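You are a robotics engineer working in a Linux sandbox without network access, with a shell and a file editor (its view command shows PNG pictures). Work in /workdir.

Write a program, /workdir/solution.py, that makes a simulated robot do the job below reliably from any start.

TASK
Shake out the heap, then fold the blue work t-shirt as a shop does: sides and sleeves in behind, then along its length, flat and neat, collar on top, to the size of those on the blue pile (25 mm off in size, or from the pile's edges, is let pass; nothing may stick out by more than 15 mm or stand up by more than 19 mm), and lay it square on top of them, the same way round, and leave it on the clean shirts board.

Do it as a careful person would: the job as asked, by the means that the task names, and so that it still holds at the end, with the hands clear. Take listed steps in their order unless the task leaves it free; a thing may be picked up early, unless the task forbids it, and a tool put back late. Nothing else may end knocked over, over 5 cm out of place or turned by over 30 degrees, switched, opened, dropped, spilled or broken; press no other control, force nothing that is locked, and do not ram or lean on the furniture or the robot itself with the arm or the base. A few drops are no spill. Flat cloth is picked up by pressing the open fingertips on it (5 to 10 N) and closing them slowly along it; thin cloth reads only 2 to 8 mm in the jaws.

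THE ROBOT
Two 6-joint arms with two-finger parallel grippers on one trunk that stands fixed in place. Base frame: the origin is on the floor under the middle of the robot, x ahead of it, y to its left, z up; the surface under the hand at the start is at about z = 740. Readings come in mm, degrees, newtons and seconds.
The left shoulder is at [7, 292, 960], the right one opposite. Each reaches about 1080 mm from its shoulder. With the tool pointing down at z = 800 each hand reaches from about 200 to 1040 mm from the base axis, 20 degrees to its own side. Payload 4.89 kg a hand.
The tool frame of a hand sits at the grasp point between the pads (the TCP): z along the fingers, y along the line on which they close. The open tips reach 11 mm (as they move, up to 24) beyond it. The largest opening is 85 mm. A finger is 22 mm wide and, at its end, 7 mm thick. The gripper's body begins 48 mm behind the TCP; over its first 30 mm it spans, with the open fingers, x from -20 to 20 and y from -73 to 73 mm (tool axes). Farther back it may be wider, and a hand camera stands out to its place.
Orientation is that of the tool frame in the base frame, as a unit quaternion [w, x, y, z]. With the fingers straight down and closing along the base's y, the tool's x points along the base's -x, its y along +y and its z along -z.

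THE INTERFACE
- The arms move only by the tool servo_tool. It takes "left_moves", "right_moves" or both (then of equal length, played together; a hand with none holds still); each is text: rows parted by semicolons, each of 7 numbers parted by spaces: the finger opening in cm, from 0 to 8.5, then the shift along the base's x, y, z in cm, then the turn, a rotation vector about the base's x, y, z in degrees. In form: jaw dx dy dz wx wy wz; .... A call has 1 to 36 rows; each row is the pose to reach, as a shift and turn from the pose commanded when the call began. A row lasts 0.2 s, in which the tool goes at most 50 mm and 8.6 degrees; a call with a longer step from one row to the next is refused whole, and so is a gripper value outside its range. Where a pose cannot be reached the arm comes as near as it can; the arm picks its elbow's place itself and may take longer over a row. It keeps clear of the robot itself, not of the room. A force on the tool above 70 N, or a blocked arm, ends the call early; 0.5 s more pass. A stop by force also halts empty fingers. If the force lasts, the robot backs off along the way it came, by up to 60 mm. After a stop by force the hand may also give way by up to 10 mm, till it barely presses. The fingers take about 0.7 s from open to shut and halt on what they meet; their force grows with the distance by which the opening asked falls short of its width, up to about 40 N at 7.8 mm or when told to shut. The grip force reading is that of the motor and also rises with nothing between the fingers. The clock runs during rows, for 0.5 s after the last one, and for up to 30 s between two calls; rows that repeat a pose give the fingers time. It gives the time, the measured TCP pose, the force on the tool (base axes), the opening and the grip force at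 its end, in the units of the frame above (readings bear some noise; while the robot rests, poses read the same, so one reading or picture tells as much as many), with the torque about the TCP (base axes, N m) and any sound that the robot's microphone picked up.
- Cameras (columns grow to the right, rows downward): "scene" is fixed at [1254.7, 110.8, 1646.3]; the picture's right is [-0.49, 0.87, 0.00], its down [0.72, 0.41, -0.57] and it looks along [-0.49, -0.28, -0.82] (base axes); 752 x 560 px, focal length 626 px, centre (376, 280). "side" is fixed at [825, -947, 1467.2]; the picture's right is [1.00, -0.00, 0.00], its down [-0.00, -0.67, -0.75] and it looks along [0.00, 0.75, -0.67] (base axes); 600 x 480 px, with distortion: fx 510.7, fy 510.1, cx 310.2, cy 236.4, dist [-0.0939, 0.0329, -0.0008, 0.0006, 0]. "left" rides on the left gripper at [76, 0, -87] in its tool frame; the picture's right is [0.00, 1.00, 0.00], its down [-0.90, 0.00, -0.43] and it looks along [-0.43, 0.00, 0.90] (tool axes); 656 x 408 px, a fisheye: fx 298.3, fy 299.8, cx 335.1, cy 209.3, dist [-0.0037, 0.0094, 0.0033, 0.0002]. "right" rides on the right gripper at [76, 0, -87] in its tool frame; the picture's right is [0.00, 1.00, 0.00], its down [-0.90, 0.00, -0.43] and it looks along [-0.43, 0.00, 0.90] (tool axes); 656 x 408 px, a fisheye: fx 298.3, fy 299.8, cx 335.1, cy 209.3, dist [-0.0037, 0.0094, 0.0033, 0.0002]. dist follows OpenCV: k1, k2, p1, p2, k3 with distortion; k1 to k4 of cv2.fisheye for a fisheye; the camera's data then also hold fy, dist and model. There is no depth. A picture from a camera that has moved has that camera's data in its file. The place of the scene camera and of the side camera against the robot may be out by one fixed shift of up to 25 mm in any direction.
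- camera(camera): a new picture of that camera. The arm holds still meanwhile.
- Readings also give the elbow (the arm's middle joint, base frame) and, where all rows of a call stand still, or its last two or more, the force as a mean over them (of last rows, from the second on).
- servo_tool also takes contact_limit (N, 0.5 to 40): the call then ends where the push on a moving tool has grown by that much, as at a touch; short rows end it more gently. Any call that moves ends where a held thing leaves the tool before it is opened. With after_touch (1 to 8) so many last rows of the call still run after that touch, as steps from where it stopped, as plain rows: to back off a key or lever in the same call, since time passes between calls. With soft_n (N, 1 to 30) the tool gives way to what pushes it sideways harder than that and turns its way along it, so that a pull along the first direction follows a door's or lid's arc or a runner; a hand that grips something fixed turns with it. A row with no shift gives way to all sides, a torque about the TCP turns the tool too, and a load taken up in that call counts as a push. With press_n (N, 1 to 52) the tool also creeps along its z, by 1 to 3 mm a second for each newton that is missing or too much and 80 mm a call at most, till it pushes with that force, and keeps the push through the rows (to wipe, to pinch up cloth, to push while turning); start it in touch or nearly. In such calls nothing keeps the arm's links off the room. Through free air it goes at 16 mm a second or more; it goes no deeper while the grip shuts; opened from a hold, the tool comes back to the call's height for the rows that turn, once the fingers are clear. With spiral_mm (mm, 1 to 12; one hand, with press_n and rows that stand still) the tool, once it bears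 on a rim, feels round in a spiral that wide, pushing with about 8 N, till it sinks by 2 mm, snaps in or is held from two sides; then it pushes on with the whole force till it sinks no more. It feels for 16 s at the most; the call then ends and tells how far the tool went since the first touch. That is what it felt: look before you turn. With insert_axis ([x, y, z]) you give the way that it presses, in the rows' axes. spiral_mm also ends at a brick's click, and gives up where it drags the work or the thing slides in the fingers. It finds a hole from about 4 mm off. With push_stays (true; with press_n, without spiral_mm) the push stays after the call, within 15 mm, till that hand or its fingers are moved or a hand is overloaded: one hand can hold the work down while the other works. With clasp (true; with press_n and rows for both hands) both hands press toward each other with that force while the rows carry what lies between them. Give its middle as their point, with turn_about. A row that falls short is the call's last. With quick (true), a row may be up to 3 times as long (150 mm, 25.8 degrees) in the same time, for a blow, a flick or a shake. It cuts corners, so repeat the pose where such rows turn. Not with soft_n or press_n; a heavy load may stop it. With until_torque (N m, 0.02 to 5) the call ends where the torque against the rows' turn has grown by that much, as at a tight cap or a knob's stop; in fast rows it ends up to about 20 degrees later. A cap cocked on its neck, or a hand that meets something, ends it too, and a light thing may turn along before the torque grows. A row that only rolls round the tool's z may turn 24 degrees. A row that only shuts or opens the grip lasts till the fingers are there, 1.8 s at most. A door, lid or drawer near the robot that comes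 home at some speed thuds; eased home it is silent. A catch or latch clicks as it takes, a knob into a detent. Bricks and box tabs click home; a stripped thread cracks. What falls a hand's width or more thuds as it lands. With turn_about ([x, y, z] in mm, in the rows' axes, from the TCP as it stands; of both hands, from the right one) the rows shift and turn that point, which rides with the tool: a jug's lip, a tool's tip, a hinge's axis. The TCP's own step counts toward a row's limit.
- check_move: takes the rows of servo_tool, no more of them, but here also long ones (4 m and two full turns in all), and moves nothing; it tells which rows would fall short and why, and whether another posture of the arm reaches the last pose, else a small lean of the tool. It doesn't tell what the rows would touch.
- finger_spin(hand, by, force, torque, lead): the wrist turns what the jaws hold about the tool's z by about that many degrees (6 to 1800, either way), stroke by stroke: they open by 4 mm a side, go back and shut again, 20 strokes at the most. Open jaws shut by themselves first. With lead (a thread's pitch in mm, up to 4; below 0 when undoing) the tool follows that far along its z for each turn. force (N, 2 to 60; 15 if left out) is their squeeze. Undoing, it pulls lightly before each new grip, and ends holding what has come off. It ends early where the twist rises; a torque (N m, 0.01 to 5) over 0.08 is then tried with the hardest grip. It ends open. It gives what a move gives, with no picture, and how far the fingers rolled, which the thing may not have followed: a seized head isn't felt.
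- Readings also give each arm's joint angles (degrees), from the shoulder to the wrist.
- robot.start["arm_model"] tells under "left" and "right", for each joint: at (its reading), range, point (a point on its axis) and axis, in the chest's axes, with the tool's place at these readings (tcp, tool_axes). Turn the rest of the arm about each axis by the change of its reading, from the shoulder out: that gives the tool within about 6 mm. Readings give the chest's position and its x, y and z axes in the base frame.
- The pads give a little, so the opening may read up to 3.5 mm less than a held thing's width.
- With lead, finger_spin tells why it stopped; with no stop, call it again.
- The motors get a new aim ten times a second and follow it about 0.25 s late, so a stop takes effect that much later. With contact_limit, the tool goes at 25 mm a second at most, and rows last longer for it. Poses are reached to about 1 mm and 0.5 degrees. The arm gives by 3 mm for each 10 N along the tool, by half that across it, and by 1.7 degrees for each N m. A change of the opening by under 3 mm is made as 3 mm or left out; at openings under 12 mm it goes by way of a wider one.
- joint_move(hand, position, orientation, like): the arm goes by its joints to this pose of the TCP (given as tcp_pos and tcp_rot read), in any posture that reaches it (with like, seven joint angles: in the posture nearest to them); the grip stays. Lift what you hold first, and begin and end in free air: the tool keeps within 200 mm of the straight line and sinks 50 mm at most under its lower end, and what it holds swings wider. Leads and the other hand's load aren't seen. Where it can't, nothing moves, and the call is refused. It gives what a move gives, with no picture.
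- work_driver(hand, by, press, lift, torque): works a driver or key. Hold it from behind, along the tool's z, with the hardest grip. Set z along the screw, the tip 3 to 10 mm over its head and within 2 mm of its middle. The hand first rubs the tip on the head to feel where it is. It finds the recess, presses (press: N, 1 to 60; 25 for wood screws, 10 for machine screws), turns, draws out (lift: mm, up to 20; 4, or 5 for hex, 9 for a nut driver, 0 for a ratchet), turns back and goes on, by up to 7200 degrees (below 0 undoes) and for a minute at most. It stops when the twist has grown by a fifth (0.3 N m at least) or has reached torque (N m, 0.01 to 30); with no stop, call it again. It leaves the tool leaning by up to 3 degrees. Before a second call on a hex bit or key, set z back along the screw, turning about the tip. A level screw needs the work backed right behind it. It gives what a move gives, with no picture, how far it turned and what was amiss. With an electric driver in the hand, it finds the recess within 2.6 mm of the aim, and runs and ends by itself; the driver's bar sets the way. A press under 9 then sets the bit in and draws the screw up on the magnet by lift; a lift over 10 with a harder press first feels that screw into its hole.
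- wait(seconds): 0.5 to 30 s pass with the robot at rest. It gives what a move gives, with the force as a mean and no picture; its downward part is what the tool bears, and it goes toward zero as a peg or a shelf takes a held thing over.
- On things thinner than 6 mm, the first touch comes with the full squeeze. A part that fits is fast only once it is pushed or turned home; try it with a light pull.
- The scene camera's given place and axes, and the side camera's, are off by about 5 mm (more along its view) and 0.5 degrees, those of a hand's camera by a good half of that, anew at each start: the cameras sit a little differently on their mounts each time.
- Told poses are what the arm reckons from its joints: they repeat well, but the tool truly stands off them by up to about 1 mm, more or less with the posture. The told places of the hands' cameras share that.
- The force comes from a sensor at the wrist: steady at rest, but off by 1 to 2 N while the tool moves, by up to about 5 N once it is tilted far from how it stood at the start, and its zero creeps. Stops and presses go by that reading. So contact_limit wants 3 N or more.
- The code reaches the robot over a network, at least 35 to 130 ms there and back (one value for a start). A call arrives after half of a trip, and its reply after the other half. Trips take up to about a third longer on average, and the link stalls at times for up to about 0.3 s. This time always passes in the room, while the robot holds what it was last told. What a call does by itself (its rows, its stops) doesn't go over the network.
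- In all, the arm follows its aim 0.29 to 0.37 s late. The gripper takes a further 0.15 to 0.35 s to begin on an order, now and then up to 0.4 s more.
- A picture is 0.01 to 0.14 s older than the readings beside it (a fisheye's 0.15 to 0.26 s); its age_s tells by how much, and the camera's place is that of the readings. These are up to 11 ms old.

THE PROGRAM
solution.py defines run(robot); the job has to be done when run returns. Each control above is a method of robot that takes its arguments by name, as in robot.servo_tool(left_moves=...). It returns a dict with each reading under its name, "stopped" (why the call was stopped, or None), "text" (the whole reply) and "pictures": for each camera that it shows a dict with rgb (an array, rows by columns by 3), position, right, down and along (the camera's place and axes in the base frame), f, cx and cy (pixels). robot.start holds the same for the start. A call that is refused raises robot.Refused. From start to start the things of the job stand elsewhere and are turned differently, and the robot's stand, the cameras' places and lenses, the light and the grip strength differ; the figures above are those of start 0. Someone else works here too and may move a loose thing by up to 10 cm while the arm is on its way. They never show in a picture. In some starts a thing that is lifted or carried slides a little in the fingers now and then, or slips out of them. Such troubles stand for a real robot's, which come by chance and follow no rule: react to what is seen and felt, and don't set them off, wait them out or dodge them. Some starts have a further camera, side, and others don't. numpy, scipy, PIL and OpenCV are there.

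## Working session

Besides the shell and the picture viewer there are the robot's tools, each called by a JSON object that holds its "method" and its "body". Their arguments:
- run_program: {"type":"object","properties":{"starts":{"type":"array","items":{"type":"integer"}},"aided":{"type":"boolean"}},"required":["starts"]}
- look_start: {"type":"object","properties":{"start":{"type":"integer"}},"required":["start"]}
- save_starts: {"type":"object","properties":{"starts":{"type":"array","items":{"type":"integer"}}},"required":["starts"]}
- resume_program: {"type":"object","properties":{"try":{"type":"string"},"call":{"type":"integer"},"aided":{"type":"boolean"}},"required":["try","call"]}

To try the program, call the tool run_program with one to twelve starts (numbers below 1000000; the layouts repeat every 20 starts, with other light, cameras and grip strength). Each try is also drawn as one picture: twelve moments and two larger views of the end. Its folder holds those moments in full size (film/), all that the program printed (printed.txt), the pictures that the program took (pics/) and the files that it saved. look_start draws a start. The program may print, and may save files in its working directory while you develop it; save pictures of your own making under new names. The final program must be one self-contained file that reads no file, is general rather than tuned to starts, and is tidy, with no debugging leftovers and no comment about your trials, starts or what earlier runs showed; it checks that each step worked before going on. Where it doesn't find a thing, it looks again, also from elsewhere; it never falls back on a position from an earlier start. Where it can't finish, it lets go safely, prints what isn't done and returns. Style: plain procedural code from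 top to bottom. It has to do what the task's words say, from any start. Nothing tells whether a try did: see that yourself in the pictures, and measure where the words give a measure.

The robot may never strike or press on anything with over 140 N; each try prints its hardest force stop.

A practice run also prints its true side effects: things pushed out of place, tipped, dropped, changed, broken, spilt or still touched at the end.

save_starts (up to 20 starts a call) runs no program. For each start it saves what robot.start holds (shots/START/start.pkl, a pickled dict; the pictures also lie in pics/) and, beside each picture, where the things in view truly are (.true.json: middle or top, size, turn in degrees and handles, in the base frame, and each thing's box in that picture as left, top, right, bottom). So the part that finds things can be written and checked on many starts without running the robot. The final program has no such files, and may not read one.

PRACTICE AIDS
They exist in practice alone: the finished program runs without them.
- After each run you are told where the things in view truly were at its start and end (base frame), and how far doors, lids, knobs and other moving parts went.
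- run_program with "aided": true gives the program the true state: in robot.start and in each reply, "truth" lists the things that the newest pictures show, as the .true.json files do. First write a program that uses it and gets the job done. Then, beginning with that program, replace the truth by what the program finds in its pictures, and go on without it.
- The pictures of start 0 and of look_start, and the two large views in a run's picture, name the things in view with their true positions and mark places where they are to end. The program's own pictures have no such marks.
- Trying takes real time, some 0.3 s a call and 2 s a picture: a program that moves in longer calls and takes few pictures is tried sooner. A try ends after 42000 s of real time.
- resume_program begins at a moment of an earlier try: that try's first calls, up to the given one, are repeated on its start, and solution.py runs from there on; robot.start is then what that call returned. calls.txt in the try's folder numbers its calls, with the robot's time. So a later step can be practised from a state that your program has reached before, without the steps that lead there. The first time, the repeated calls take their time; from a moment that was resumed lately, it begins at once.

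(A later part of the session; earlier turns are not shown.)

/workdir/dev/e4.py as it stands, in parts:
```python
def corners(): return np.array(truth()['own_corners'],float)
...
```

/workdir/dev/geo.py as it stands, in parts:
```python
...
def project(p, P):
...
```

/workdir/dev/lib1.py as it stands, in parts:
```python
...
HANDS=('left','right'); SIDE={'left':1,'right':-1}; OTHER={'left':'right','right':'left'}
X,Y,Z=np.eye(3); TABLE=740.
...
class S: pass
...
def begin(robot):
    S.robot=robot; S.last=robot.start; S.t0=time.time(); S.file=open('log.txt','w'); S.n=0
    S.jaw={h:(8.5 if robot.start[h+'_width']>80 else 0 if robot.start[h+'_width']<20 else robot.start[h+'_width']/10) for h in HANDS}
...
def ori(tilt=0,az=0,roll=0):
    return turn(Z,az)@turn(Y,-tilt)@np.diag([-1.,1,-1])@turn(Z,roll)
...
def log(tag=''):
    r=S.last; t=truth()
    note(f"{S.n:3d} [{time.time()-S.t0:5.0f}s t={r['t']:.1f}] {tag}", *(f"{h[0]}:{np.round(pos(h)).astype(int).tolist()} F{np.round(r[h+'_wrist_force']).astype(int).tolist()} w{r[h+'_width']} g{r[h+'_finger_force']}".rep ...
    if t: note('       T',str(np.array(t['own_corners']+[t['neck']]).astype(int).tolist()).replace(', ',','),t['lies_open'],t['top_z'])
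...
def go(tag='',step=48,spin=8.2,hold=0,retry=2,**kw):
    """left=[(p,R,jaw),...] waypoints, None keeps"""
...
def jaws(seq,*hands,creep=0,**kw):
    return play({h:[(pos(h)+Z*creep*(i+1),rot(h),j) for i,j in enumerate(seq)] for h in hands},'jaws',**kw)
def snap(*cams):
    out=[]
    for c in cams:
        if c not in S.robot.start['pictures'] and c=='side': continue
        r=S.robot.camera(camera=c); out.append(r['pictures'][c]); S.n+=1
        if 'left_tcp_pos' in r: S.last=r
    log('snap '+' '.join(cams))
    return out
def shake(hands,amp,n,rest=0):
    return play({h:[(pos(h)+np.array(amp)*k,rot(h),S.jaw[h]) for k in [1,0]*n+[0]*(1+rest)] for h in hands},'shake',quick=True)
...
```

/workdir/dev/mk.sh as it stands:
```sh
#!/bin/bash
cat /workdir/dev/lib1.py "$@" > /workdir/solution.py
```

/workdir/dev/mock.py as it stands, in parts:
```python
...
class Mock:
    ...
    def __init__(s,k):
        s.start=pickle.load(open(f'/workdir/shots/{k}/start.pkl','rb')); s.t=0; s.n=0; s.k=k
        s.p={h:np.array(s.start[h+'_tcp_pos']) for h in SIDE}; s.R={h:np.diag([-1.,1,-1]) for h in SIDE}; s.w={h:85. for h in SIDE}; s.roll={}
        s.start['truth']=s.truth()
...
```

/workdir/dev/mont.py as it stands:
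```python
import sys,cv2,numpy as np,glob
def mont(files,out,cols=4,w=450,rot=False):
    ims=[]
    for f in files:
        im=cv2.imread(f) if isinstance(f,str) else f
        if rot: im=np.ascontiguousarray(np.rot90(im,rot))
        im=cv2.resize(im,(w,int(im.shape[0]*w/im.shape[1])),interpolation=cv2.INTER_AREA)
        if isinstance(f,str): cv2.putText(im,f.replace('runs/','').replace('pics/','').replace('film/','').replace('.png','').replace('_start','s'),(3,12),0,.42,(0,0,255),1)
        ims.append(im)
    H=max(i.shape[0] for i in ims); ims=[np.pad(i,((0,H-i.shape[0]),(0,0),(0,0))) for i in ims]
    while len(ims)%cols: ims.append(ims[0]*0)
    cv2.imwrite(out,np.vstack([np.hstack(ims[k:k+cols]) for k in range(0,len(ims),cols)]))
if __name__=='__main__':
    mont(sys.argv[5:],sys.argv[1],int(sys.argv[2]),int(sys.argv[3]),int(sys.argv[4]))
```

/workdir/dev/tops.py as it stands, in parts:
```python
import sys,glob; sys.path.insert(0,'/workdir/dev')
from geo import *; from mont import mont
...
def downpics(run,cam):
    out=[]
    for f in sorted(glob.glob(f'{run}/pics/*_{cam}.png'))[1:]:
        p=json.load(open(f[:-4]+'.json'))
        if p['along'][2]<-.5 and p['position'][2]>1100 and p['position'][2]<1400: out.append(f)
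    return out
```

View /workdir/v/m.png

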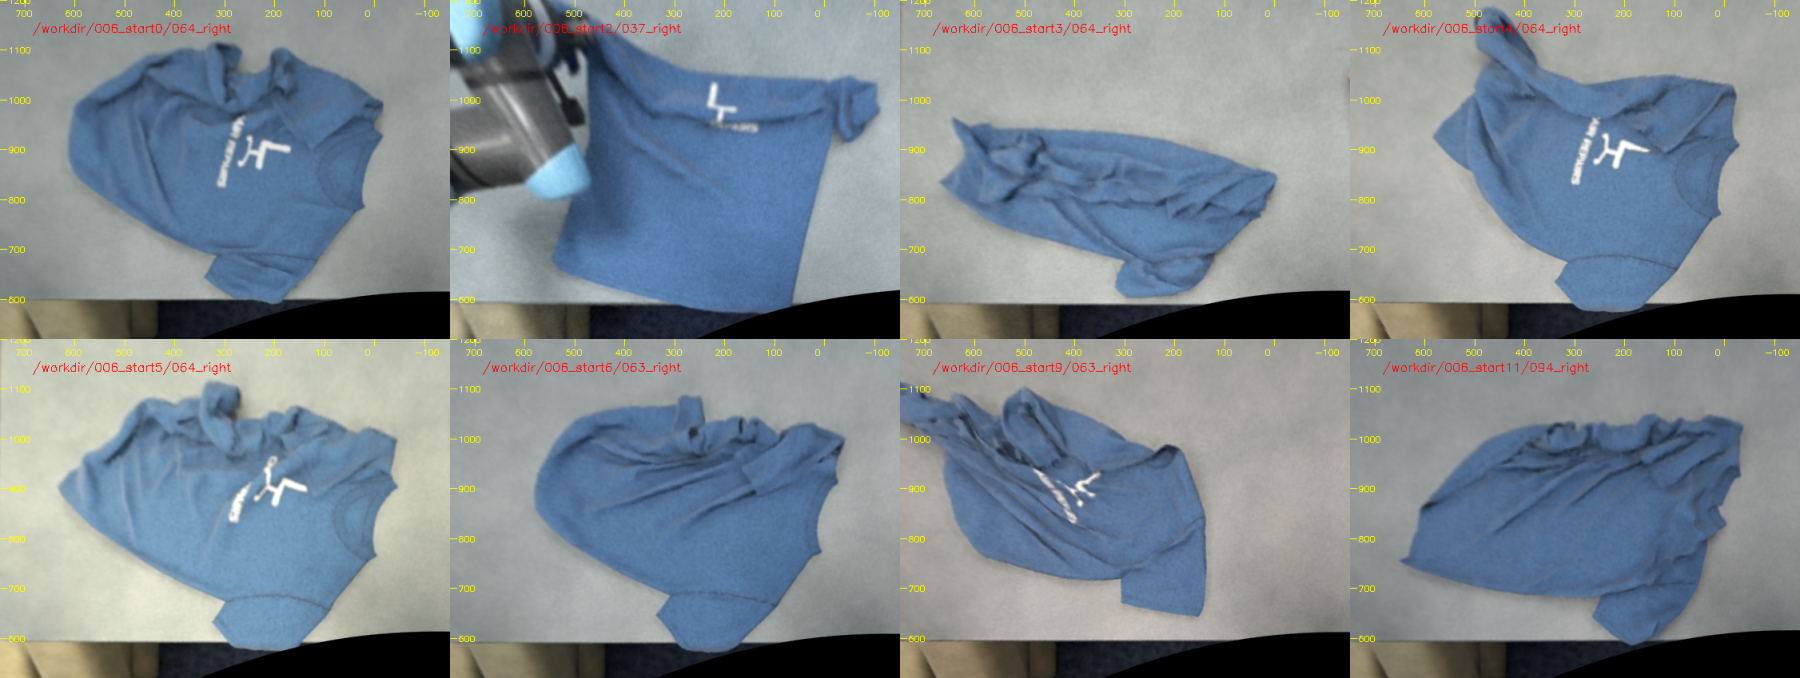

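```bash
cd /workdir; ls runs/006_start{3,4,5,6}/pics | tr '\n' ' ' | cut -c1-100; python3 - <<'E'
import sys,glob; sys.path.insert(0,'dev')
from mont import mont
fs=[]
for k in [0,4,5,6]:
    s=sorted(glob.glob(f'runs/006_start{k}/pics/*_scene.png')); d=sorted(glob.glob(f'runs/006_start{k}/pics/*_side.png'))
    fs+= [s[1],s[-2]]+([d[1],d[-2]] if d else [sorted(glob.glob(f'runs/006_start{k}/pics/*_left.png'))[-2],sorted(glob.glob(f'runs/006_start{k}/pics/*_right.png'))[-2]])
mont(fs,'v/m.png',4,450)
E
```

```text
runs/006_start3/pics: 000_left.json 000_left.png 000_right.json 000_right.png 000_scene.json 000_sce
```

View /workdir/v/m.png

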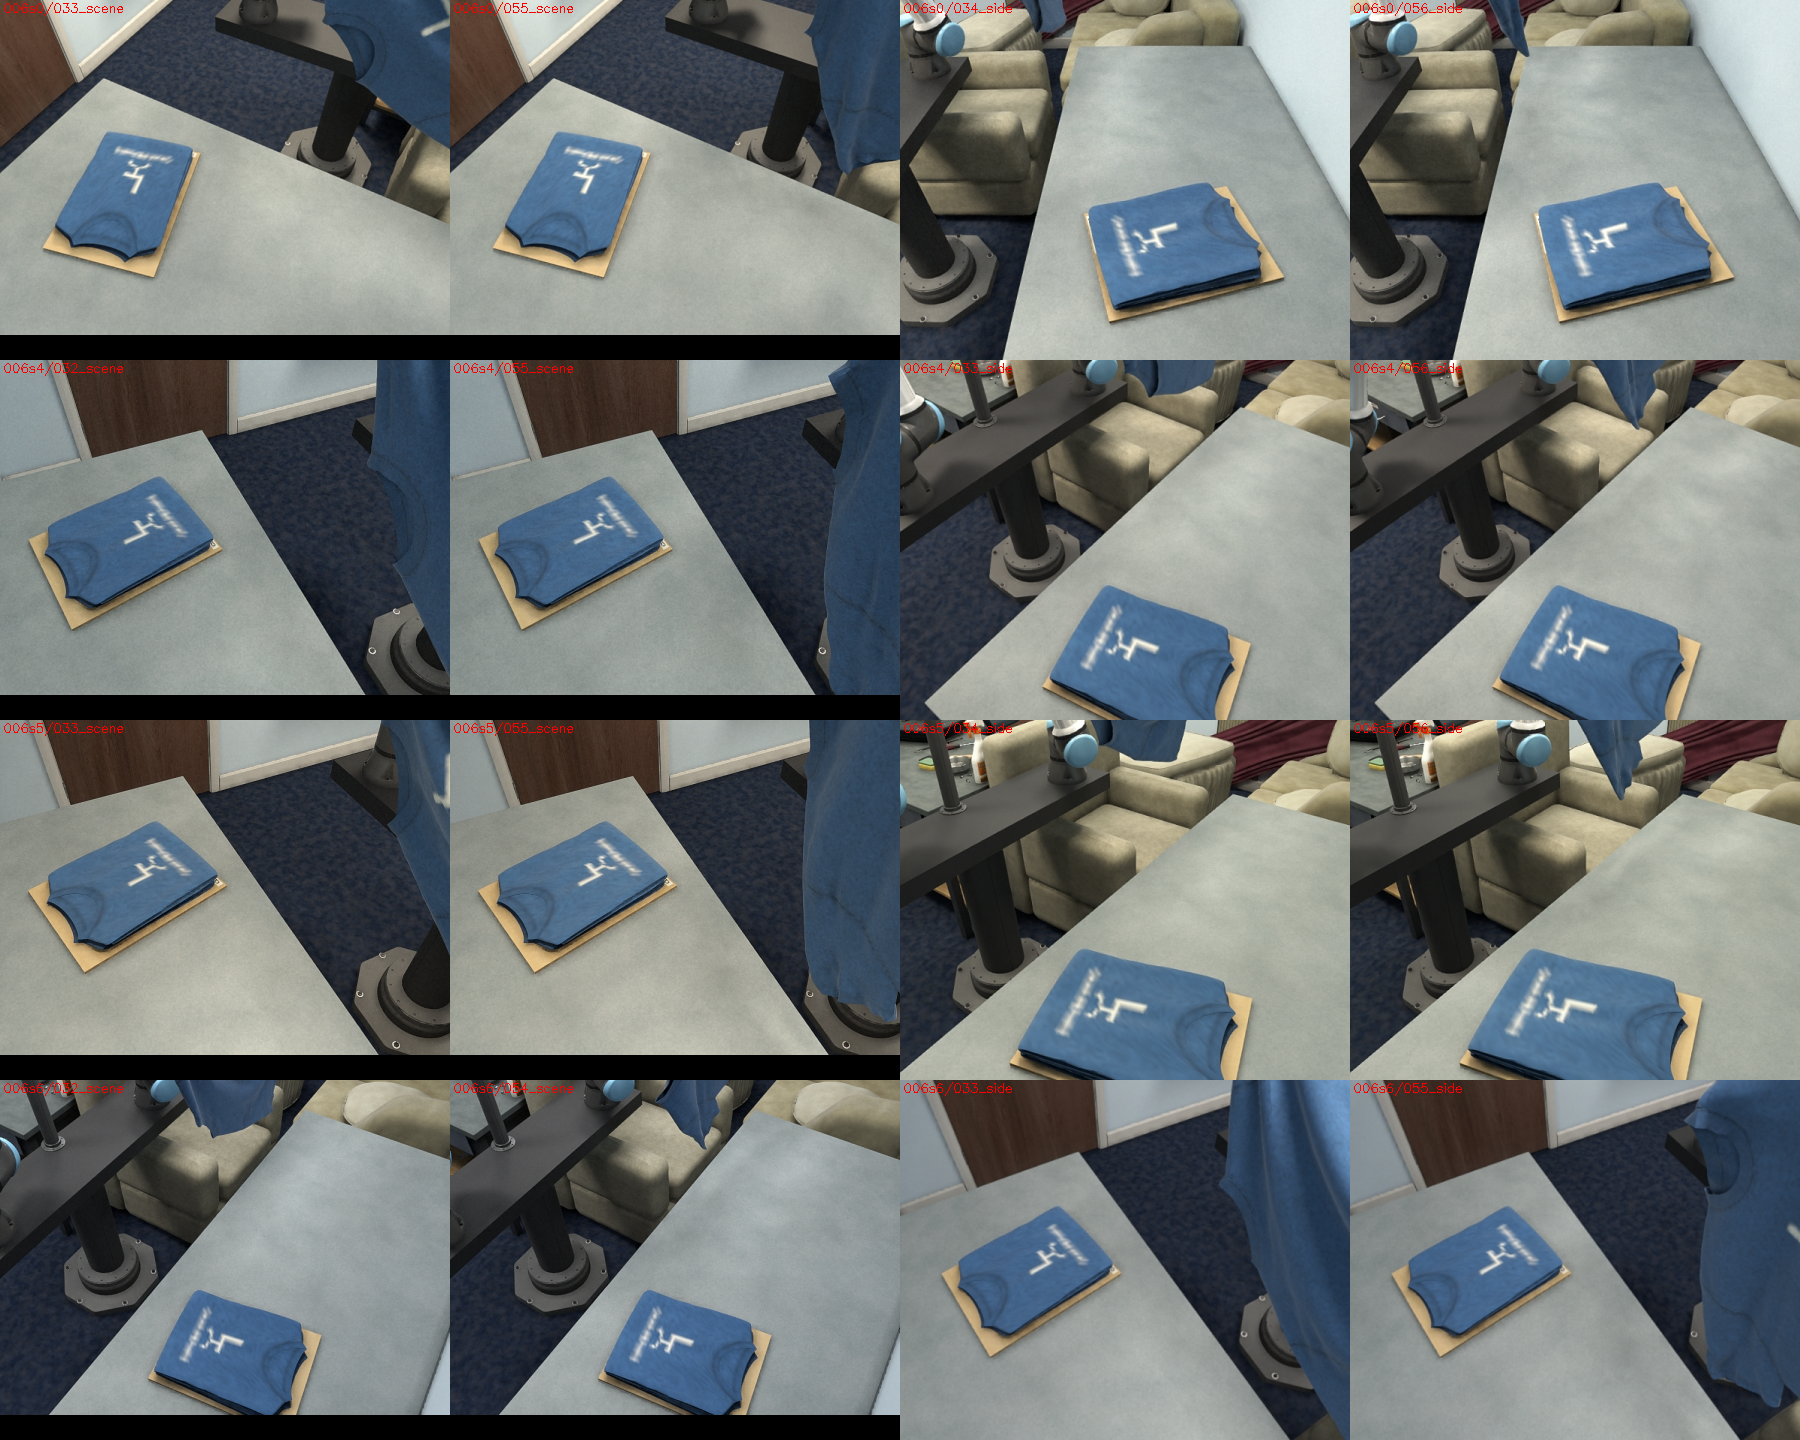

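```bash
cd /workdir; cat > sim/cloth.py <<'E'
"""my own rough cloth model (mm, s, kg, mN) for designing motions"""
import numpy as np, cv2
from scipy.spatial import Delaunay
from jit import jit, aligned
def v4(a):
    a=np.asarray(a,float); o=aligned((len(a),4)); o[:,:a.shape[1]]=a; return o
def i32(a): return np.ascontiguousarray(a,np.int32)
@jit
def advance(x:'V',v:'V',n:'i',E:'I',L:'V',ne:'i',Bi:'I',Bk:'V',nb:'i',acc:'V',Ci:'I',Cw:'V',Cn:'V',nc:'i',Gi:'I',Gw:'V',Gp:'V',Gv:'V',Gf:'V',ng:'i',box:'V',nbox:'i',dt:'f',ks:'f',kd:'f',h:'f',mu:'f',ns:'i',nrm:'V',air:'f'):
    for i in range(n):
        q=dot(v[i],nrm[i])
        acc[i]=(0,0,-9810)-v[i]*0.35-nrm[i]*(q*(abs(q)+300.)*air)
    for j in range(nb):
        k=j*4
        a=Bi[k]; b=Bi[k+1]; c=Bi[k+2]; d=Bi[k+3]; w=Bk[j]
        u=(x[b]-x[a]+(v[b]-v[a])*0.004)*Y(w)+(x[c]-x[a]+(v[c]-v[a])*0.004)*Z(w)+(x[d]-x[a]+(v[d]-v[a])*0.004)*W(w)
        acc[a]-=u*X(w); acc[b]-=u*Y(w); acc[c]-=u*Z(w); acc[d]-=u*W(w)
    for it in range(ns):
        for i in range(n): v[i]+=acc[i]*dt
        for j in range(ne):
            a=E[j*2]; b=E[j*2+1]
            u=x[b]-x[a]; l=sqrt(sq(u)); u=u/l
            u=u*((l-L[j])*ks+dot(v[b]-v[a],u)*kd)
            v[a]+=u; v[b]-=u
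        for j in range(nc):
            k=j*4
            a=Ci[k]; b=Ci[k+1]; c=Ci[k+2]; d=Ci[k+3]; w=Cw[j]; m=Cn[j]
            g=dot((x[b]-x[a])*Y(w)+(x[c]-x[a])*Z(w)+(x[d]-x[a])*W(w),m)-h
            if g>1.2: continue
            u=v[a]*X(w)+v[b]*Y(w)+v[c]*Z(w)+v[d]*W(w); q=dot(u,m)
            if g<0.: g=g*0.06
            p=-g/dt-q
            if p>0.:
                u=u-m*q; l=sqrt(sq(u))+0.0001
                u=(m*p-u*min(1.,mu*p/l))/(sq(w)+W(w)*W(w))
                v[a]+=u*X(w); v[b]+=u*Y(w); v[c]+=u*Z(w); v[d]+=u*W(w)
        for j in range(ng):
            k=j*3
            a=Gi[k]; b=Gi[k+1]; c=Gi[k+2]; w=Gw[j]; Gp[j]+=Gv[j]*dt
            u=(Gp[j]-x[a]*X(w)-x[b]*Y(w)-x[c]*Z(w))*(0.15/dt)+(Gv[j]-v[a]*X(w)-v[b]*Y(w)-v[c]*Z(w))*0.3
            Gf[j]+=u; v[a]+=u*X(w); v[b]+=u*Y(w); v[c]+=u*Z(w)
        for j in range(nbox):
            o=box[j*5]; ex=box[j*5+1]; ey=box[j*5+2]; sz=box[j*5+3]; bm=box[j*5+4]; top=Z(o)+Z(sz)+3.
            for i in range(n):
                if Z(x[i])>top: continue
                u=x[i]-o; r=dot(u,ex)*(1,0,0)+dot(u,ey)*(0,1,0)+Z(u)*(0,0,1); e=abs(r)-sz; g=max(max(X(e),Y(e)),Z(e))
                if g>2.: continue
                m=(0,0,1)
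                if X(e)>Z(e) and X(e)>Y(e): m=ex*(X(r)/abs(X(r)))
                elif Y(e)>Z(e): m=ey*(Y(r)/abs(Y(r)))
                g-=1.
                if g<0.: g=g*0.06
                q=dot(v[i],m); p=-g/dt-q
                if p>0.:
                    u=v[i]-m*q; l=sqrt(sq(u))+0.0001
                    v[i]+=m*p-u*min(1.,bm*p/l)
        for i in range(n): x[i]+=v[i]*dt
    return 0
@jit
def edges(x:'V',E:'I',mid:'V',key:'F',ne:'i',far:'f',span:'f',Ci:'I',Cw:'V',Cn:'V',nc:'i',cap:'i'):
    for i in range(ne):
        o=mid[i]; lim=key[i]+W(o)+span+far; r=W(o)+far; a=E[i*2]; b=E[i*2+1]; p=x[b]-x[a]; pp=sq(p)
        for j in range(i+1,ne):
            if key[j]>lim: break
            q=mid[j]; t=r+W(q)
            if sq(q-o)>t*t: continue
            c=E[j*2]; d=E[j*2+1]
            if a==c or a==d or b==c or b==d: continue
            q=x[d]-x[c]; u=x[a]-x[c]; pq=dot(p,q); qq=sq(q); den=pp*qq-pq*pq
            if den<0.004*pp*qq: continue
            s=(pq*dot(q,u)-qq*dot(p,u))/den
            if s<-0.08 or s>1.08: continue
            t=(pp*dot(q,u)-pq*dot(p,u))/den
            if t<-0.08 or t>1.08: continue
            u=u+p*s-q*t; l=sqrt(sq(u))
            if l<far and l>0.02 and nc<cap:
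                k=nc*4; Ci[k]=a; Ci[k+1]=b; Ci[k+2]=c; Ci[k+3]=d; Cn[nc]=u/l
                Cw[nc]=(1.-s)*(1,0,0)+s*(0,1,0)+(t-1.)*(0,0,1)-t*Cw[cap]; nc+=1
    return nc
@jit
def faces(x:'V',T:'I',mid:'V',lo:'I',hi:'I',order:'I',xs:'V',nt:'i',far:'f',Ci:'I',Cw:'V',Cn:'V',nc:'i',cap:'i'):
    for i in range(nt):
        o=mid[i]; r=W(o)+far; r=r*r; b=T[i*3]; c=T[i*3+1]; d=T[i*3+2]; p=x[c]-x[b]; q=x[d]-x[b]; m=cross(p,q); mm=sq(m)+0.001; l=sqrt(mm)
        for j in range(lo[i],hi[i]):
            if sq(xs[j]-o)>r: continue
            a=order[j]
            if a==b or a==c or a==d: continue
            u=x[a]-x[b]; g=dot(u,m)/l
            if abs(g)>far: continue
            s=dot(cross(u,q),m)/mm; t=dot(cross(p,u),m)/mm
            if s>-0.08 and t>-0.08 and s+t<1.08 and abs(g)>0.02 and nc<cap:
                k=nc*4; Ci[k]=a; Ci[k+1]=b; Ci[k+2]=c; Ci[k+3]=d; Cn[nc]=m*(g/abs(g)/l)
                Cw[nc]=(1,0,0)+(s+t-1.)*(0,1,0)-s*(0,0,1)-t*Cw[cap]; nc+=1
    return nc
@jit
def prep(x:'V',E:'I',ne:'i',T:'I',nt:'i',em:'V',tm:'V',nrm:'V',n:'i',w:'V'):
    for i in range(ne):
        p=x[E[i*2]]; q=x[E[i*2+1]]; em[i]=(p+q)*0.5+w[0]*(0.55*sqrt(sq(p-q)))
    for i in range(n): nrm[i]=0.
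    for i in range(nt):
        a=T[i*3]; b=T[i*3+1]; c=T[i*3+2]; o=(x[a]+x[b]+x[c])/3.; tm[i]=o+w[0]*sqrt(max(max(sq(x[a]-o),sq(x[b]-o)),sq(x[c]-o)))
        p=cross(x[b]-x[a],x[c]-x[a]); nrm[a]+=p; nrm[b]+=p; nrm[c]+=p
    for i in range(n): nrm[i]=nrm[i]/sqrt(sq(nrm[i])+0.01)
    return 0
@jit
def raster(P:'V',A:'V',T:'I',nt:'i',zb:'F',out:'V',idb:'I',w:'i',h:'i'):
    for i in range(nt):
        a=P[T[i*3]]; b=P[T[i*3+1]]; c=P[T[i*3+2]]
        if min(min(Z(a),Z(b)),Z(c))<1.: continue
        lo=max(min(min(a,b),c),0.); hi=max(max(a,b),c)+1.; p=b-a; q=c-a; den=X(p)*Y(q)-Y(p)*X(q)
        if abs(den)<0.0001: continue
        for j in range(int(Y(lo)),int(min(Y(hi),h*1.))):
            for k in range(int(X(lo)),int(min(X(hi),w*1.))):
                u=k*1.-X(a); v=j*1.-Y(a); s=(u*Y(q)-v*X(q))/den; t=(X(p)*v-Y(p)*u)/den
                if s>=0. and t>=0. and s+t<=1.:
                    z=Z(a)+s*Z(p)+t*Z(q); m=j*w+k
                    if z<zb[m]:
                        zb[m]=z; out[m]=A[T[i*3]]*(1.-s-t)+A[T[i*3+1]]*s+A[T[i*3+2]]*t; idb[m]=i*2
                        if den>0.: idb[m]+=1
    return 0
HALF=[((0,13),0),((40,10),0),((78,0),1),((208,65),1),((372,177),0),((288,293),1),((237.5,272),1),((237.5,650),0),((0,650),0)]
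class Cloth:
    def __init__(s,layers=1,cell=26,ks=500.,bend=12.,mu=.6,mut=.6,mass=.17,air=.0012):
        pts=[];seam=[]
        for i,((a,sa),(b,_)) in enumerate(zip(HALF,HALF[1:])):
            n=max(1,round(np.hypot(*np.subtract(a,b))/cell))
            for k in range(n): pts.append(np.add(a,np.subtract(b,a)*k/n)); seam.append(sa or (k==0 and i>0 and HALF[i-1][1]))
        pts=np.array(pts); rim=np.vstack([pts,[[0,650]],pts[:0:-1]*[-1,1]]); seam=seam+[0]+seam[:0:-1]; poly=rim.astype(np.float32)
        g=[(u+(j%2)*cell/2,v) for j,v in enumerate(np.arange(650,0,-cell*.866)) for u in np.arange(-20,20)*cell]
        uv=np.vstack([rim]+[p for p in g if cv2.pointPolygonTest(poly,p,True)>cell*.55]); T=Delaunay(uv).simplices
        for _ in range(8):
            acc=np.zeros_like(uv); c=np.zeros(len(uv))
            for k in range(3): np.add.at(acc,T[:,k],uv[T].mean(1)); np.add.at(c,T[:,k],1)
            uv[len(rim):]=(acc/c[:,None])[len(rim):]; T=Delaunay(uv).simplices
            T=T[[cv2.pointPolygonTest(poly,tuple(p),True)>1 for p in uv[T].mean(1)]]
        s.layer=np.zeros(len(T),int); s.side=np.zeros(len(uv)); sets=[T]
        if layers==2:
            sm=np.zeros(len(uv),bool); sm[:len(rim)]=seam; mp=np.arange(len(uv)); mp[~sm]=len(uv)+np.arange((~sm).sum())
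            s.side=np.r_[np.where(sm,0,1),-np.ones((~sm).sum())]; uv=np.vstack([uv,uv[~sm]]); sets.append(mp[T]); s.layer=np.repeat([0,1],len(T)); T=np.vstack(sets)
        s.layers=layers; s.uv=uv; s.T=i32(T); s.n=len(uv); s.m=mass/s.n; E=set(); Bi=[];Bk=[]
        def cot(a,b): return (a@b)/abs(a[0]*b[1]-a[1]*b[0])
        for tr in sets:
            d={}
            for t in tr:
                for k in range(3): d.setdefault(tuple(sorted((t[k],t[k-1]))),[]).append(t[k-2])
            E|=set(d)
            for (a,b),o in d.items():
                if len(o)==2:
                    c,e=o; e0,e1,e2,e3,e4=uv[b]-uv[a],uv[c]-uv[a],uv[e]-uv[a],uv[c]-uv[b],uv[e]-uv[b]
                    c1,c2,c3,c4=cot(e0,e1),cot(e0,e2),cot(-e0,e3),cot(-e0,e4); A=(abs(e0[0]*e1[1]-e0[1]*e1[0])+abs(e0[0]*e2[1]-e0[1]*e2[0]))/2
                    Bi.append((a,b,c,e)); Bk.append(np.array([c3+c4,c1+c2,-c1-c3,-c2-c4])*np.sqrt(bend*2/layers/A/s.m))
        s.E=i32(sorted(E)); s.L=v4(np.repeat(np.linalg.norm(uv[s.E[:,0]]-uv[s.E[:,1]],axis=1)[:,None],4,1)); s.Bi=i32(Bi); s.Bk=v4(Bk)
        s.k=ks*2/layers; s.dt=min(4e-4,.6*np.sqrt(s.m/s.k)); s.ns=int(np.ceil(.003/s.dt)); s.dt=.003/s.ns; s.h=3.6/layers; s.mu=mu; s.air=air
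        s.x=aligned((s.n,4)); s.v=aligned((s.n,4)); s.acc=aligned((s.n,4)); s.nrm=aligned((s.n,4)); s.cap=60000
        s.Ci=np.zeros(s.cap*4,np.int32); s.Cw=aligned((s.cap+1,4)); s.Cw[-1,3]=1; s.Cn=aligned((s.cap,4)); s.em=aligned((len(s.E),4)); s.tm=aligned((len(T),4)); s.es=aligned((len(s.E),4)); s.xs=aligned((s.n,4))
        s.mut=mut; s.boxes=[((985,0,690),0,(400,760,50),mut),((900,0,-50),0,(3000,3000,50),mut)]
    def flat(s,origin,down,z=745,face=1):
        d=np.array([np.cos(np.radians(down)),np.sin(np.radians(down))]); l=np.array([d[1],-d[0]])*face
        s.x[:,:2]=origin+s.uv[:,:1]*l+s.uv[:,1:]*d; s.x[:,2]=z+s.side*face*1.2; s.v[:]=0
    def step(s,Gi,Gw,Gp,Gv):
        prep(s.x,s.E,len(s.E),s.T,len(s.T),s.em,s.tm,s.nrm,s.n,s.Cw[-1:]); ax=np.argmax(np.ptp(s.x[::9],axis=0)); far=s.h+2+min(5,.003*abs(s.v).max())
        o=np.argsort(s.em[:,ax]); s.es[:]=s.em[o]
        nc=edges(s.x,s.E[o],s.es,s.es[:,ax].copy(),len(o),far,s.em[:,3].max(),s.Ci,s.Cw,s.Cn,0,s.cap)
        o=i32(np.argsort(s.x[:,ax])); s.xs[:]=s.x[o]; k=s.xs[:,ax].copy(); r=s.tm[:,3]+far
        nc=faces(s.x,s.T,s.tm,i32(np.searchsorted(k,s.tm[:,ax]-r)),i32(np.searchsorted(k,s.tm[:,ax]+r)),o,s.xs,len(s.T),far,s.Ci,s.Cw,s.Cn,nc,s.cap)
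        if getattr(s,'_b',None)!=s.boxes:
            s._b=list(s.boxes); rows=[]
            for c,yaw,sz,mu in s.boxes[::-1]:
                a=np.radians(yaw); rows+=[(*c,0),(np.cos(a),np.sin(a),0,0),(-np.sin(a),np.cos(a),0,0),(*sz,0),(mu,)*4]
            s.box=v4(rows)
        Gf=aligned((len(Gi)+1,4)); s.nc=nc
        advance(s.x,s.v,s.n,s.E,s.L,len(s.E),s.Bi,s.Bk,len(s.Bi),s.acc,s.Ci,s.Cw,s.Cn,nc,Gi,Gw,Gp,Gv,Gf,len(Gi),s.box,len(s.boxes),s.dt,s.k*s.dt/s.m,.06,s.h,s.mu,s.ns,s.nrm,s.air)
        return -Gf[:-1,:3]*s.m/.003/1000
    def ray(s,o,d,lo,hi):
        P=s.x[:,:3].astype(float)[s.T]; p,q,u=P[:,1]-P[:,0],P[:,2]-P[:,0],o-P[:,0]; h=np.cross(d,q); det=(p*h).sum(1)+1e-9
        a=(u*h).sum(1)/det; g=np.cross(u,p); b=g@d/det; t=(q*g).sum(1)/det; k=np.where((a>=0)&(b>=0)&(a+b<=1)&(t>lo)&(t<hi))[0]
        return [(t[i],i,(1-a[i]-b[i],a[i],b[i])) for i in k[np.argsort(t[k])]]
    def at(s,u,v): return s.x[np.argmin(((s.uv-(u,v))**2).sum(1)),:3].astype(float)
E
cat > sim/world.py <<'E'
"""stand-in robot with my cloth model and a plain renderer"""
import sys; sys.path[:0]=['/workdir/sim','/workdir/dev']
from cloth import *; from mock import *; from geo import project
import json
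TEX=np.zeros((700,800),np.uint8); cv2.putText(TEX,'CHAIR REPAIRS',(310,305),0,.8,255,3); cv2.polylines(TEX,[np.array([[425,150],[420,215],[375,215],[400,215],[400,255],[370,268],[400,255],[430,268]])],0,255,9)
RIB=np.zeros((700,800),np.uint8); cv2.ellipse(RIB,(400,0),(78,72),0,0,180,255,3); cv2.ellipse(RIB,(400,0),(98,92),0,0,180,255,2)
SEAM=np.zeros((700,800),np.uint8)
for g in(1,-1): cv2.line(SEAM,(400+g*208,65),(400+g*237,272),255,2)
def rays(p):
    h,w=p['rgb'].shape[:2]; u,v=np.meshgrid((np.arange(w)-p['cx'])/p['f'],(np.arange(h)-p['cy'])/p.get('fy',p['f']))
    if p.get('model')=='fisheye':
        r=np.hypot(u,v)+1e-9; t=r.copy(); k=p['dist']
        for _ in range(4): q=t*t; t=r/(1+q*(k[0]+q*(k[1]+q*(k[2]+q*k[3]))))
        u,v,z=u/r*np.sin(t),v/r*np.sin(t),np.cos(t)
    else: z=np.ones_like(u)
    d=u[...,None]*p['right']+v[...,None]*p['down']+z[...,None]*p['along']; return d/np.linalg.norm(d,axis=2,keepdims=True)
def view(eye,at,w=480,h=400,f=520,up=(0,0,1)):
    a=np.subtract(at,eye)*1.; a/=np.linalg.norm(a); r=np.cross(a,up); r/=np.linalg.norm(r)
    return dict(rgb=np.zeros((h,w,3)),position=np.array(eye,float),along=a,right=r,down=np.cross(a,r),f=f,cx=w/2,cy=h/2)
PILE=np.array([(-186,-143),(153,-143),(186,-78),(173,0),(186,78),(153,143),(-186,143)],np.float32)
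class World(Mock):
    def __init__(s,k,**kw):
        s.c=Cloth(**kw); s.c.flat((900,0),90); s.grip={h:[] for h in SIDE}; s.F={h:np.zeros(3) for h in SIDE}; s.film=[]; s.every=0; s.still=0; s.all_layers=True
        th=[t for f in('scene','side') for t in(json.load(open(f'/workdir/shots/{k}/pics/000_{f}.true.json'))['things'] if f in pickle.load(open(f'/workdir/shots/{k}/start.pkl','rb'))['pictures'] else [])]
        b=[t for t in th if 'board' in t['name']][0]; s.board=[*b['top'][:2],(b['yaw']+180)%180-90]
        super().__init__(k); s.q={h:s.p[h].copy() for h in SIDE}; s.Q=copy.deepcopy(s.R); s.ww=dict(s.w); s.hist=[]; s.tf=0
    def truth(s):
        c=s.c; P=c.x[:,:3]
        return [dict(name='blue work t-shirt',centre=P.mean(0).tolist(),top_z=int(P[:,2].max()),lies_open=0,neck=c.at(0,13).tolist(),own_corners=[c.at(*p).tolist() for p in[(237,650),(-237,650),(-347,160),(347,160)]])]
    def width(s,h): return max(s.ww[h],3.) if s.grip[h] else s.ww[h]
    def reply(s,*a,**k):
        r=super().reply(*a,**k)
        for h in SIDE: r[h+'_wrist_force']=list(s.F[h]); r[h+'_finger_force']=38. if s.w[h]<1 else 0.
        return r
    def take(s,h):
        P,R,w=s.q[h],s.Q[h],s.ww[h]; out=[]; tip=P+R[:,2]*(24.2-57+np.sqrt(57**2-(w/2-5)**2)); floor=740
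        a=np.radians(s.board[2]); d=tip[:2]-s.board[:2]
        if abs(d@(np.cos(a),np.sin(a)))<186 and abs(d@(-np.sin(a),np.cos(a)))<143: floor=788
        if tip[2]<floor+22:
            for g in(1,-1):
                for e in(8,-8):
                    o=tip+R[:,1]*g*(w/2+2)+R[:,0]*e; o[2]=floor+45; hits=s.c.ray(o,np.array([0,0,-1.]),0,46)
                    if not hits and 1:
                        for f in(.5,0.1):
                            o=tip+R[:,1]*g*w/2*f+R[:,0]*e; o[2]=floor+45; hits=s.c.ray(o,np.array([0,0,-1.]),0,46)
                            if hits: break
                    for j,(t,i,b) in enumerate(hits): out.append([i,b,None,np.array([e,g*s.c.h*(len(hits)-j-.5),20+j*1.5])])
        else:
            for e in(8,-8):
                for z in(18,0):
                    hits=s.c.ray(P+R[:,0]*e+R[:,2]*z,R[:,1],-w/2,w/2)
                    for j,(t,i,b) in enumerate(hits): out.append([i,b,None,np.array([e,(j-(len(hits)-1)/2)*s.c.h,z])])
        for g in out: g[2]=R.T@(np.array(g[1])@s.c.x[s.c.T[g[0]],:3]-P)
        s.grip[h]=out; s.w0=getattr(s,'w0',{}); s.w0[h]=w
    def step(s,dt,kw):
        c=s.c; n=round(dt/.003); x,y,a=s.board; c.boxes=c.boxes[:2]+[((x,y,744.5),a,(195,150,4.5),.5),((x-8*np.cos(np.radians(a)),y-8*np.sin(np.radians(a)),764),a,(186,143,24),c.mu)]
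        p0,R0,_=s.prev; rv={h:Rot.from_matrix(s.R[h]@R0[h].T).as_rotvec() for h in SIDE}; F={h:0 for h in SIDE}
        for i0 in range(0,n,5):
            m=min(5,n-i0); u=(i0+m)/n; Gi=[];Gw=[];A=[];B=[];own=[]
            def spots(h):
                f=min(1,s.ww[h]/s.w0[h]); return np.array([s.q[h]+s.Q[h]@(g[2]*f+g[3]*(1-f)) for g in s.grip[h]])
            for h in SIDE:
                if s.w[h]<s.ww[h]-1 and not s.grip[h] and s.w[h]<12 and s.ww[h]>12: s.take(h)
                if s.w[h]>12 and s.grip[h] and s.ww[h]>8: s.grip[h]=[]; s.still=0
                if s.grip[h]: A+=list(spots(h))
                k=1-np.exp(-m*.003/.09); s.q[h]=s.q[h]+k*(p0[h]+u*(s.p[h]-p0[h])-s.q[h]); aim=cv2.Rodrigues(rv[h]*u)[0]@R0[h]
                s.Q[h]=cv2.Rodrigues(cv2.Rodrigues(aim@s.Q[h].T)[0]*k)[0]@s.Q[h]; s.ww[h]+=np.clip(s.w[h]-s.ww[h],-120*m*.003,120*m*.003)
                if s.grip[h]: B+=list(spots(h)); Gi+=[c.T[g[0]] for g in s.grip[h]]; Gw+=[g[1] for g in s.grip[h]]; own+=[h]*len(s.grip[h])
            Gv=(np.array(B)-A)/(m*.003) if A else np.zeros((0,3))
            if abs(Gv).max(initial=0)>1 or np.percentile(abs(c.v),99)>12: s.still=0
            s.still+=m*.003
            if s.still<.4:
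                a=(i32(Gi).reshape(-1,3),v4(np.reshape(Gw,(-1,3))),v4(np.reshape(A,(-1,3))),v4(Gv))
                for _ in range(m): f=c.step(*a)
                for h in SIDE: s.F[h]=s.F[h]*.8+.2*f[[o==h for o in own]].sum(0) if own else np.zeros(3)
        if s.every and s.t-s.tf>=s.every-.01: s.tf=s.t; s.film.append((s.t,c.x.copy(),copy.deepcopy(s.q),copy.deepcopy(s.Q),list(s.board)))
    def draw(s,p,frame=None,tint=True):
        c=s.c; _,x,q,Q,board=frame or (0,c.x,s.q,s.Q,s.board); d=rays(p); o=p['position']; H,Wd=d.shape[:2]; im=np.zeros((H,Wd,3),np.float32); im[:]=(170,160,140); zb=np.full((H,Wd),1e5,np.float32)
        def plane(ax,v,col,inside=lambda P:True):
            t=(v-o[ax])/(d[...,ax]+1e-12); m=(t>0)&(t<zb)&inside(o+t[...,None]*d); im[m]=col; zb[m]=t[m]
        plane(2,0,(32,38,62)); plane(0,1400,(195,210,220)); plane(2,740,(150,155,150),lambda P:(abs(P[...,0]-985)<400)&(abs(P[...,1])<760))
        a=np.radians(board[2]); M=np.array([[np.cos(a),-np.sin(a)],[np.sin(a),np.cos(a)]])
        plane(2,749,(215,170,110),lambda P:(abs((P[...,:2]-board[:2])@M)<(195,150)).all(-1))
        def pile(P):
            l=(P[...,:2]-board[:2])@M+(8,0); v=abs(l[...,1]); return (l[...,0]>-186)&(v<143)&(l[...,0]<np.interp(v,[0,78,143],[173,186,153]))
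        for z in(755,766,777): plane(2,z,(25,45,80),pile)
        plane(2,788,(62,104,156),pile)
        uv,ok=project(p,x[:,:3]); P=v4(np.c_[uv,np.where(ok,np.linalg.norm(x[:,:3]-o,axis=1),0)]); N=np.zeros((c.n,3)); tn=np.cross(x[c.T[:,1],:3]-x[c.T[:,0],:3],x[c.T[:,2],:3]-x[c.T[:,0],:3])
        for k in range(3): np.add.at(N,c.T[:,k],tn)
        N/=np.linalg.norm(N,axis=1,keepdims=True)+1e-9; out=aligned((H*Wd,4)); idb=np.full(H*Wd,-1,np.int32); z0=zb.copy()
        raster(P,v4(np.c_[c.uv,abs(N@(.3,.35,.887))]),c.T,len(c.T),zb,out,idb,Wd,H); m=idb>=0; A=out[m]; front=idb[m]%2==0
        col=np.where(front[:,None]|(not tint),(62,104,156),(60,135,130)); ij=(np.clip(A[:,1],0,699).astype(int),np.clip(A[:,0]+400,0,799).astype(int))
        outer=front&(c.layer[idb[m]//2]==0); col[outer&(TEX[ij]>0)]=235; col[(outer&(RIB[ij]>0))|(SEAM[ij]>0)]=(45,75,115); im.reshape(-1,3)[m]=col*(.55+.5*A[:,2:3])
        if tint: im[(cv2.dilate(zb,np.ones((2,2)))-zb>2.5*np.minimum(zb,3000)/f_(p)*1.2+0)&m.reshape(H,Wd)]*=.55
        im=np.clip(im,0,255).astype(np.uint8)
        for h in SIDE:
            for g in(1,-1):
                w=(s.ww[h] if frame is None else 4)/2+4; e,ok=project(p,[q[h]+Q[h]@(0,g*w,20),q[h]+Q[h]@(0,g*(w+8),-48)])
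                if ok.all(): cv2.line(im,*[tuple(v) for v in e.astype(int).tolist()],(25,25,25),int(np.clip(12*p['f']/np.linalg.norm(q[h]-o),2,40)))
        return im
    def camera(s,camera):
        s.n+=1; p=dict(s.start['pictures'][camera])
        if camera in SIDE:
            R=s.Q[camera]; p.update(position=s.q[camera]+R@(76,0,-87),right=R[:,1],down=R@(-.903,0,-.43),along=R@(-.43,0,.903))
        p['rgb']=cv2.GaussianBlur(s.draw(p,tint=False),(0,0),.8); return s.reply(pics={camera:p})
    def shots(s,frame=None,kinds='tf'):
        V={'t':view((850,200,2400),(850,200,740),f=760,w=520,h=340,up=(1,0,0)),'f':view((-1200,200,1500),(650,200,1100),f=760,w=520,h=340),'s':view((750,2300,1250),(750,200,1000),f=1000,w=520,h=340),'p':view((760,-245,2000),(760,-245,788),f=900,w=520,h=340,up=(0,1,0))}
        return [s.draw(V[k],frame)[:,:,::-1].copy() for k in kinds]
def f_(p): return p['f']
E
cat > /tmp/t1.py <<'E'
import sys,time,os; sys.path[:0]=['/workdir/sim','/workdir/dev']; os.chdir('/tmp')
from world import *; from mont import mont
exec(open('/workdir/dev/lib1.py').read())
W=World(0,layers=int(sys.argv[1])); begin(W); print(W.c.n,W.c.dt)
W.c.flat((850,0),90); ims=[]
def put(h,p,R,w): W.p[h]=np.array(p,float); W.q[h]=W.p[h].copy(); W.R[h]=R; W.Q[h]=R.copy(); W.w[h]=W.ww[h]=w; S.jaw[h]=w/10; S.last=W.reply()
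W.c.flat((1000,0),90)
put('left',(780,632,764),ori(0,45),20); put('right',(1345,185,764),ori(0,45),20)
t=time.time(); jaws([0,0],'left','right')
go(step=60,left=[((700,590,1450),ori(70,-10)),((560,590,1450),)],right=[((1150,100,1450),ori(70,20)),((560,-100,1450),)],retry=0)
shake(HANDS,[0,0,-100],2,rest=4); ims+=W.shots(kinds='fs'); print(corners().round(),W.F,W.t,time.time()-t)
z0=740+461;yl=590;yr=-100
go('lay',step=45,retry=0,left=[(V(590,yl,z0+10),),(V(690,yl,z0-60),),(V(980,yl,z0-350),ori(55,10)),(V(990,yl-30,850),ori(45,10))],right=[(V(590,yr,z0+10),),(V(690,yr,z0-60),),(V(980,yr,z0-350),ori(55,20)),(V(990,yr+30,850),ori(45,20))])
jaws([8.5]*3,'right'); ims+=W.shots(kinds='t'); print(corners().round(),W.F,W.t,time.time()-t,W.c.nc)
mont(ims,f'/workdir/v/m{sys.argv[1]}.png',3,520)
E
(python3 /tmp/t1.py 1 2>&1 | cut -c1-200 &  python3 /tmp/t1.py 2 2>&1 | cut -c1-200; wait); python3 dev/mont.py v/m.png 1 1560 0 v/m1.png v/m2.png
```

```text
605 0.00030000000000000003
WARN call 1 of 2 rows {('right', 'reach'): (1315, 0)} {'left': [780.0, 632.0, 764.0], 'right': [1345.0, 185.0, 764.0]}
WARN call 2 of 23 rows {('right', 'reach'): (1275, 0)} {'left': [560.0, 590.0, 1450.0], 'right': [560.0, -100.0, 1450.0]}
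Traceback (most recent call last):
  File "/tmp/t1.py", line 11, in <module>
    shake(HANDS,[0,0,-100],2,rest=4); ims+=W.shots(kinds='fs'); print(corners().round(),W.F,W.t,time.time()-t)
                                                                      ^^^^^^^
NameError: name 'corners' is not defined
1144 0.00030000000000000003
WARN call 1 of 2 rows {('right', 'reach'): (1315, 0)} {'left': [780.0, 632.0, 764.0], 'right': [1345.0, 185.0, 764.0]}
WARN call 2 of 23 rows {('right', 'reach'): (1275, 0)} {'left': [560.0, 590.0, 1450.0], 'right': [560.0, -100.0, 1450.0]}
Traceback (most recent call last):
  File "/tmp/t1.py", line 11, in <module>
    shake(HANDS,[0,0,-100],2,rest=4); ims+=W.shots(kinds='fs'); print(corners().round(),W.F,W.t,time.time()-t)
                                                                      ^^^^^^^
NameError: name 'corners' is not defined[ WARN:0@0.011] global loadsave.cpp:275 findDecoder imread_('v/m1.png'): can't open/read file: check file path/integrity
Traceback (most recent call last):
  File "/workdir/dev/mont.py", line 14, in <module>
    mont(sys.argv[5:],sys.argv[1],int(sys.argv[2]),int(sys.argv[3]),int(sys.argv[4]))
    ~~~~^^^^^^^^^^^^^^^^^^^^^^^^^^^^^^^^^^^^^^^^^^^^^^^^^^^^^^^^^^^^^^^^^^^^^^^^^^^^^
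  File "/workdir/dev/mont.py", line 7, in mont
    im=cv2.resize(im,(w,int(im.shape[0]*w/im.shape[1])),interpolation=cv2.INTER_AREA)
                            ^^^^^^^^
AttributeError: 'NoneType' object has no attribute 'shape'
```

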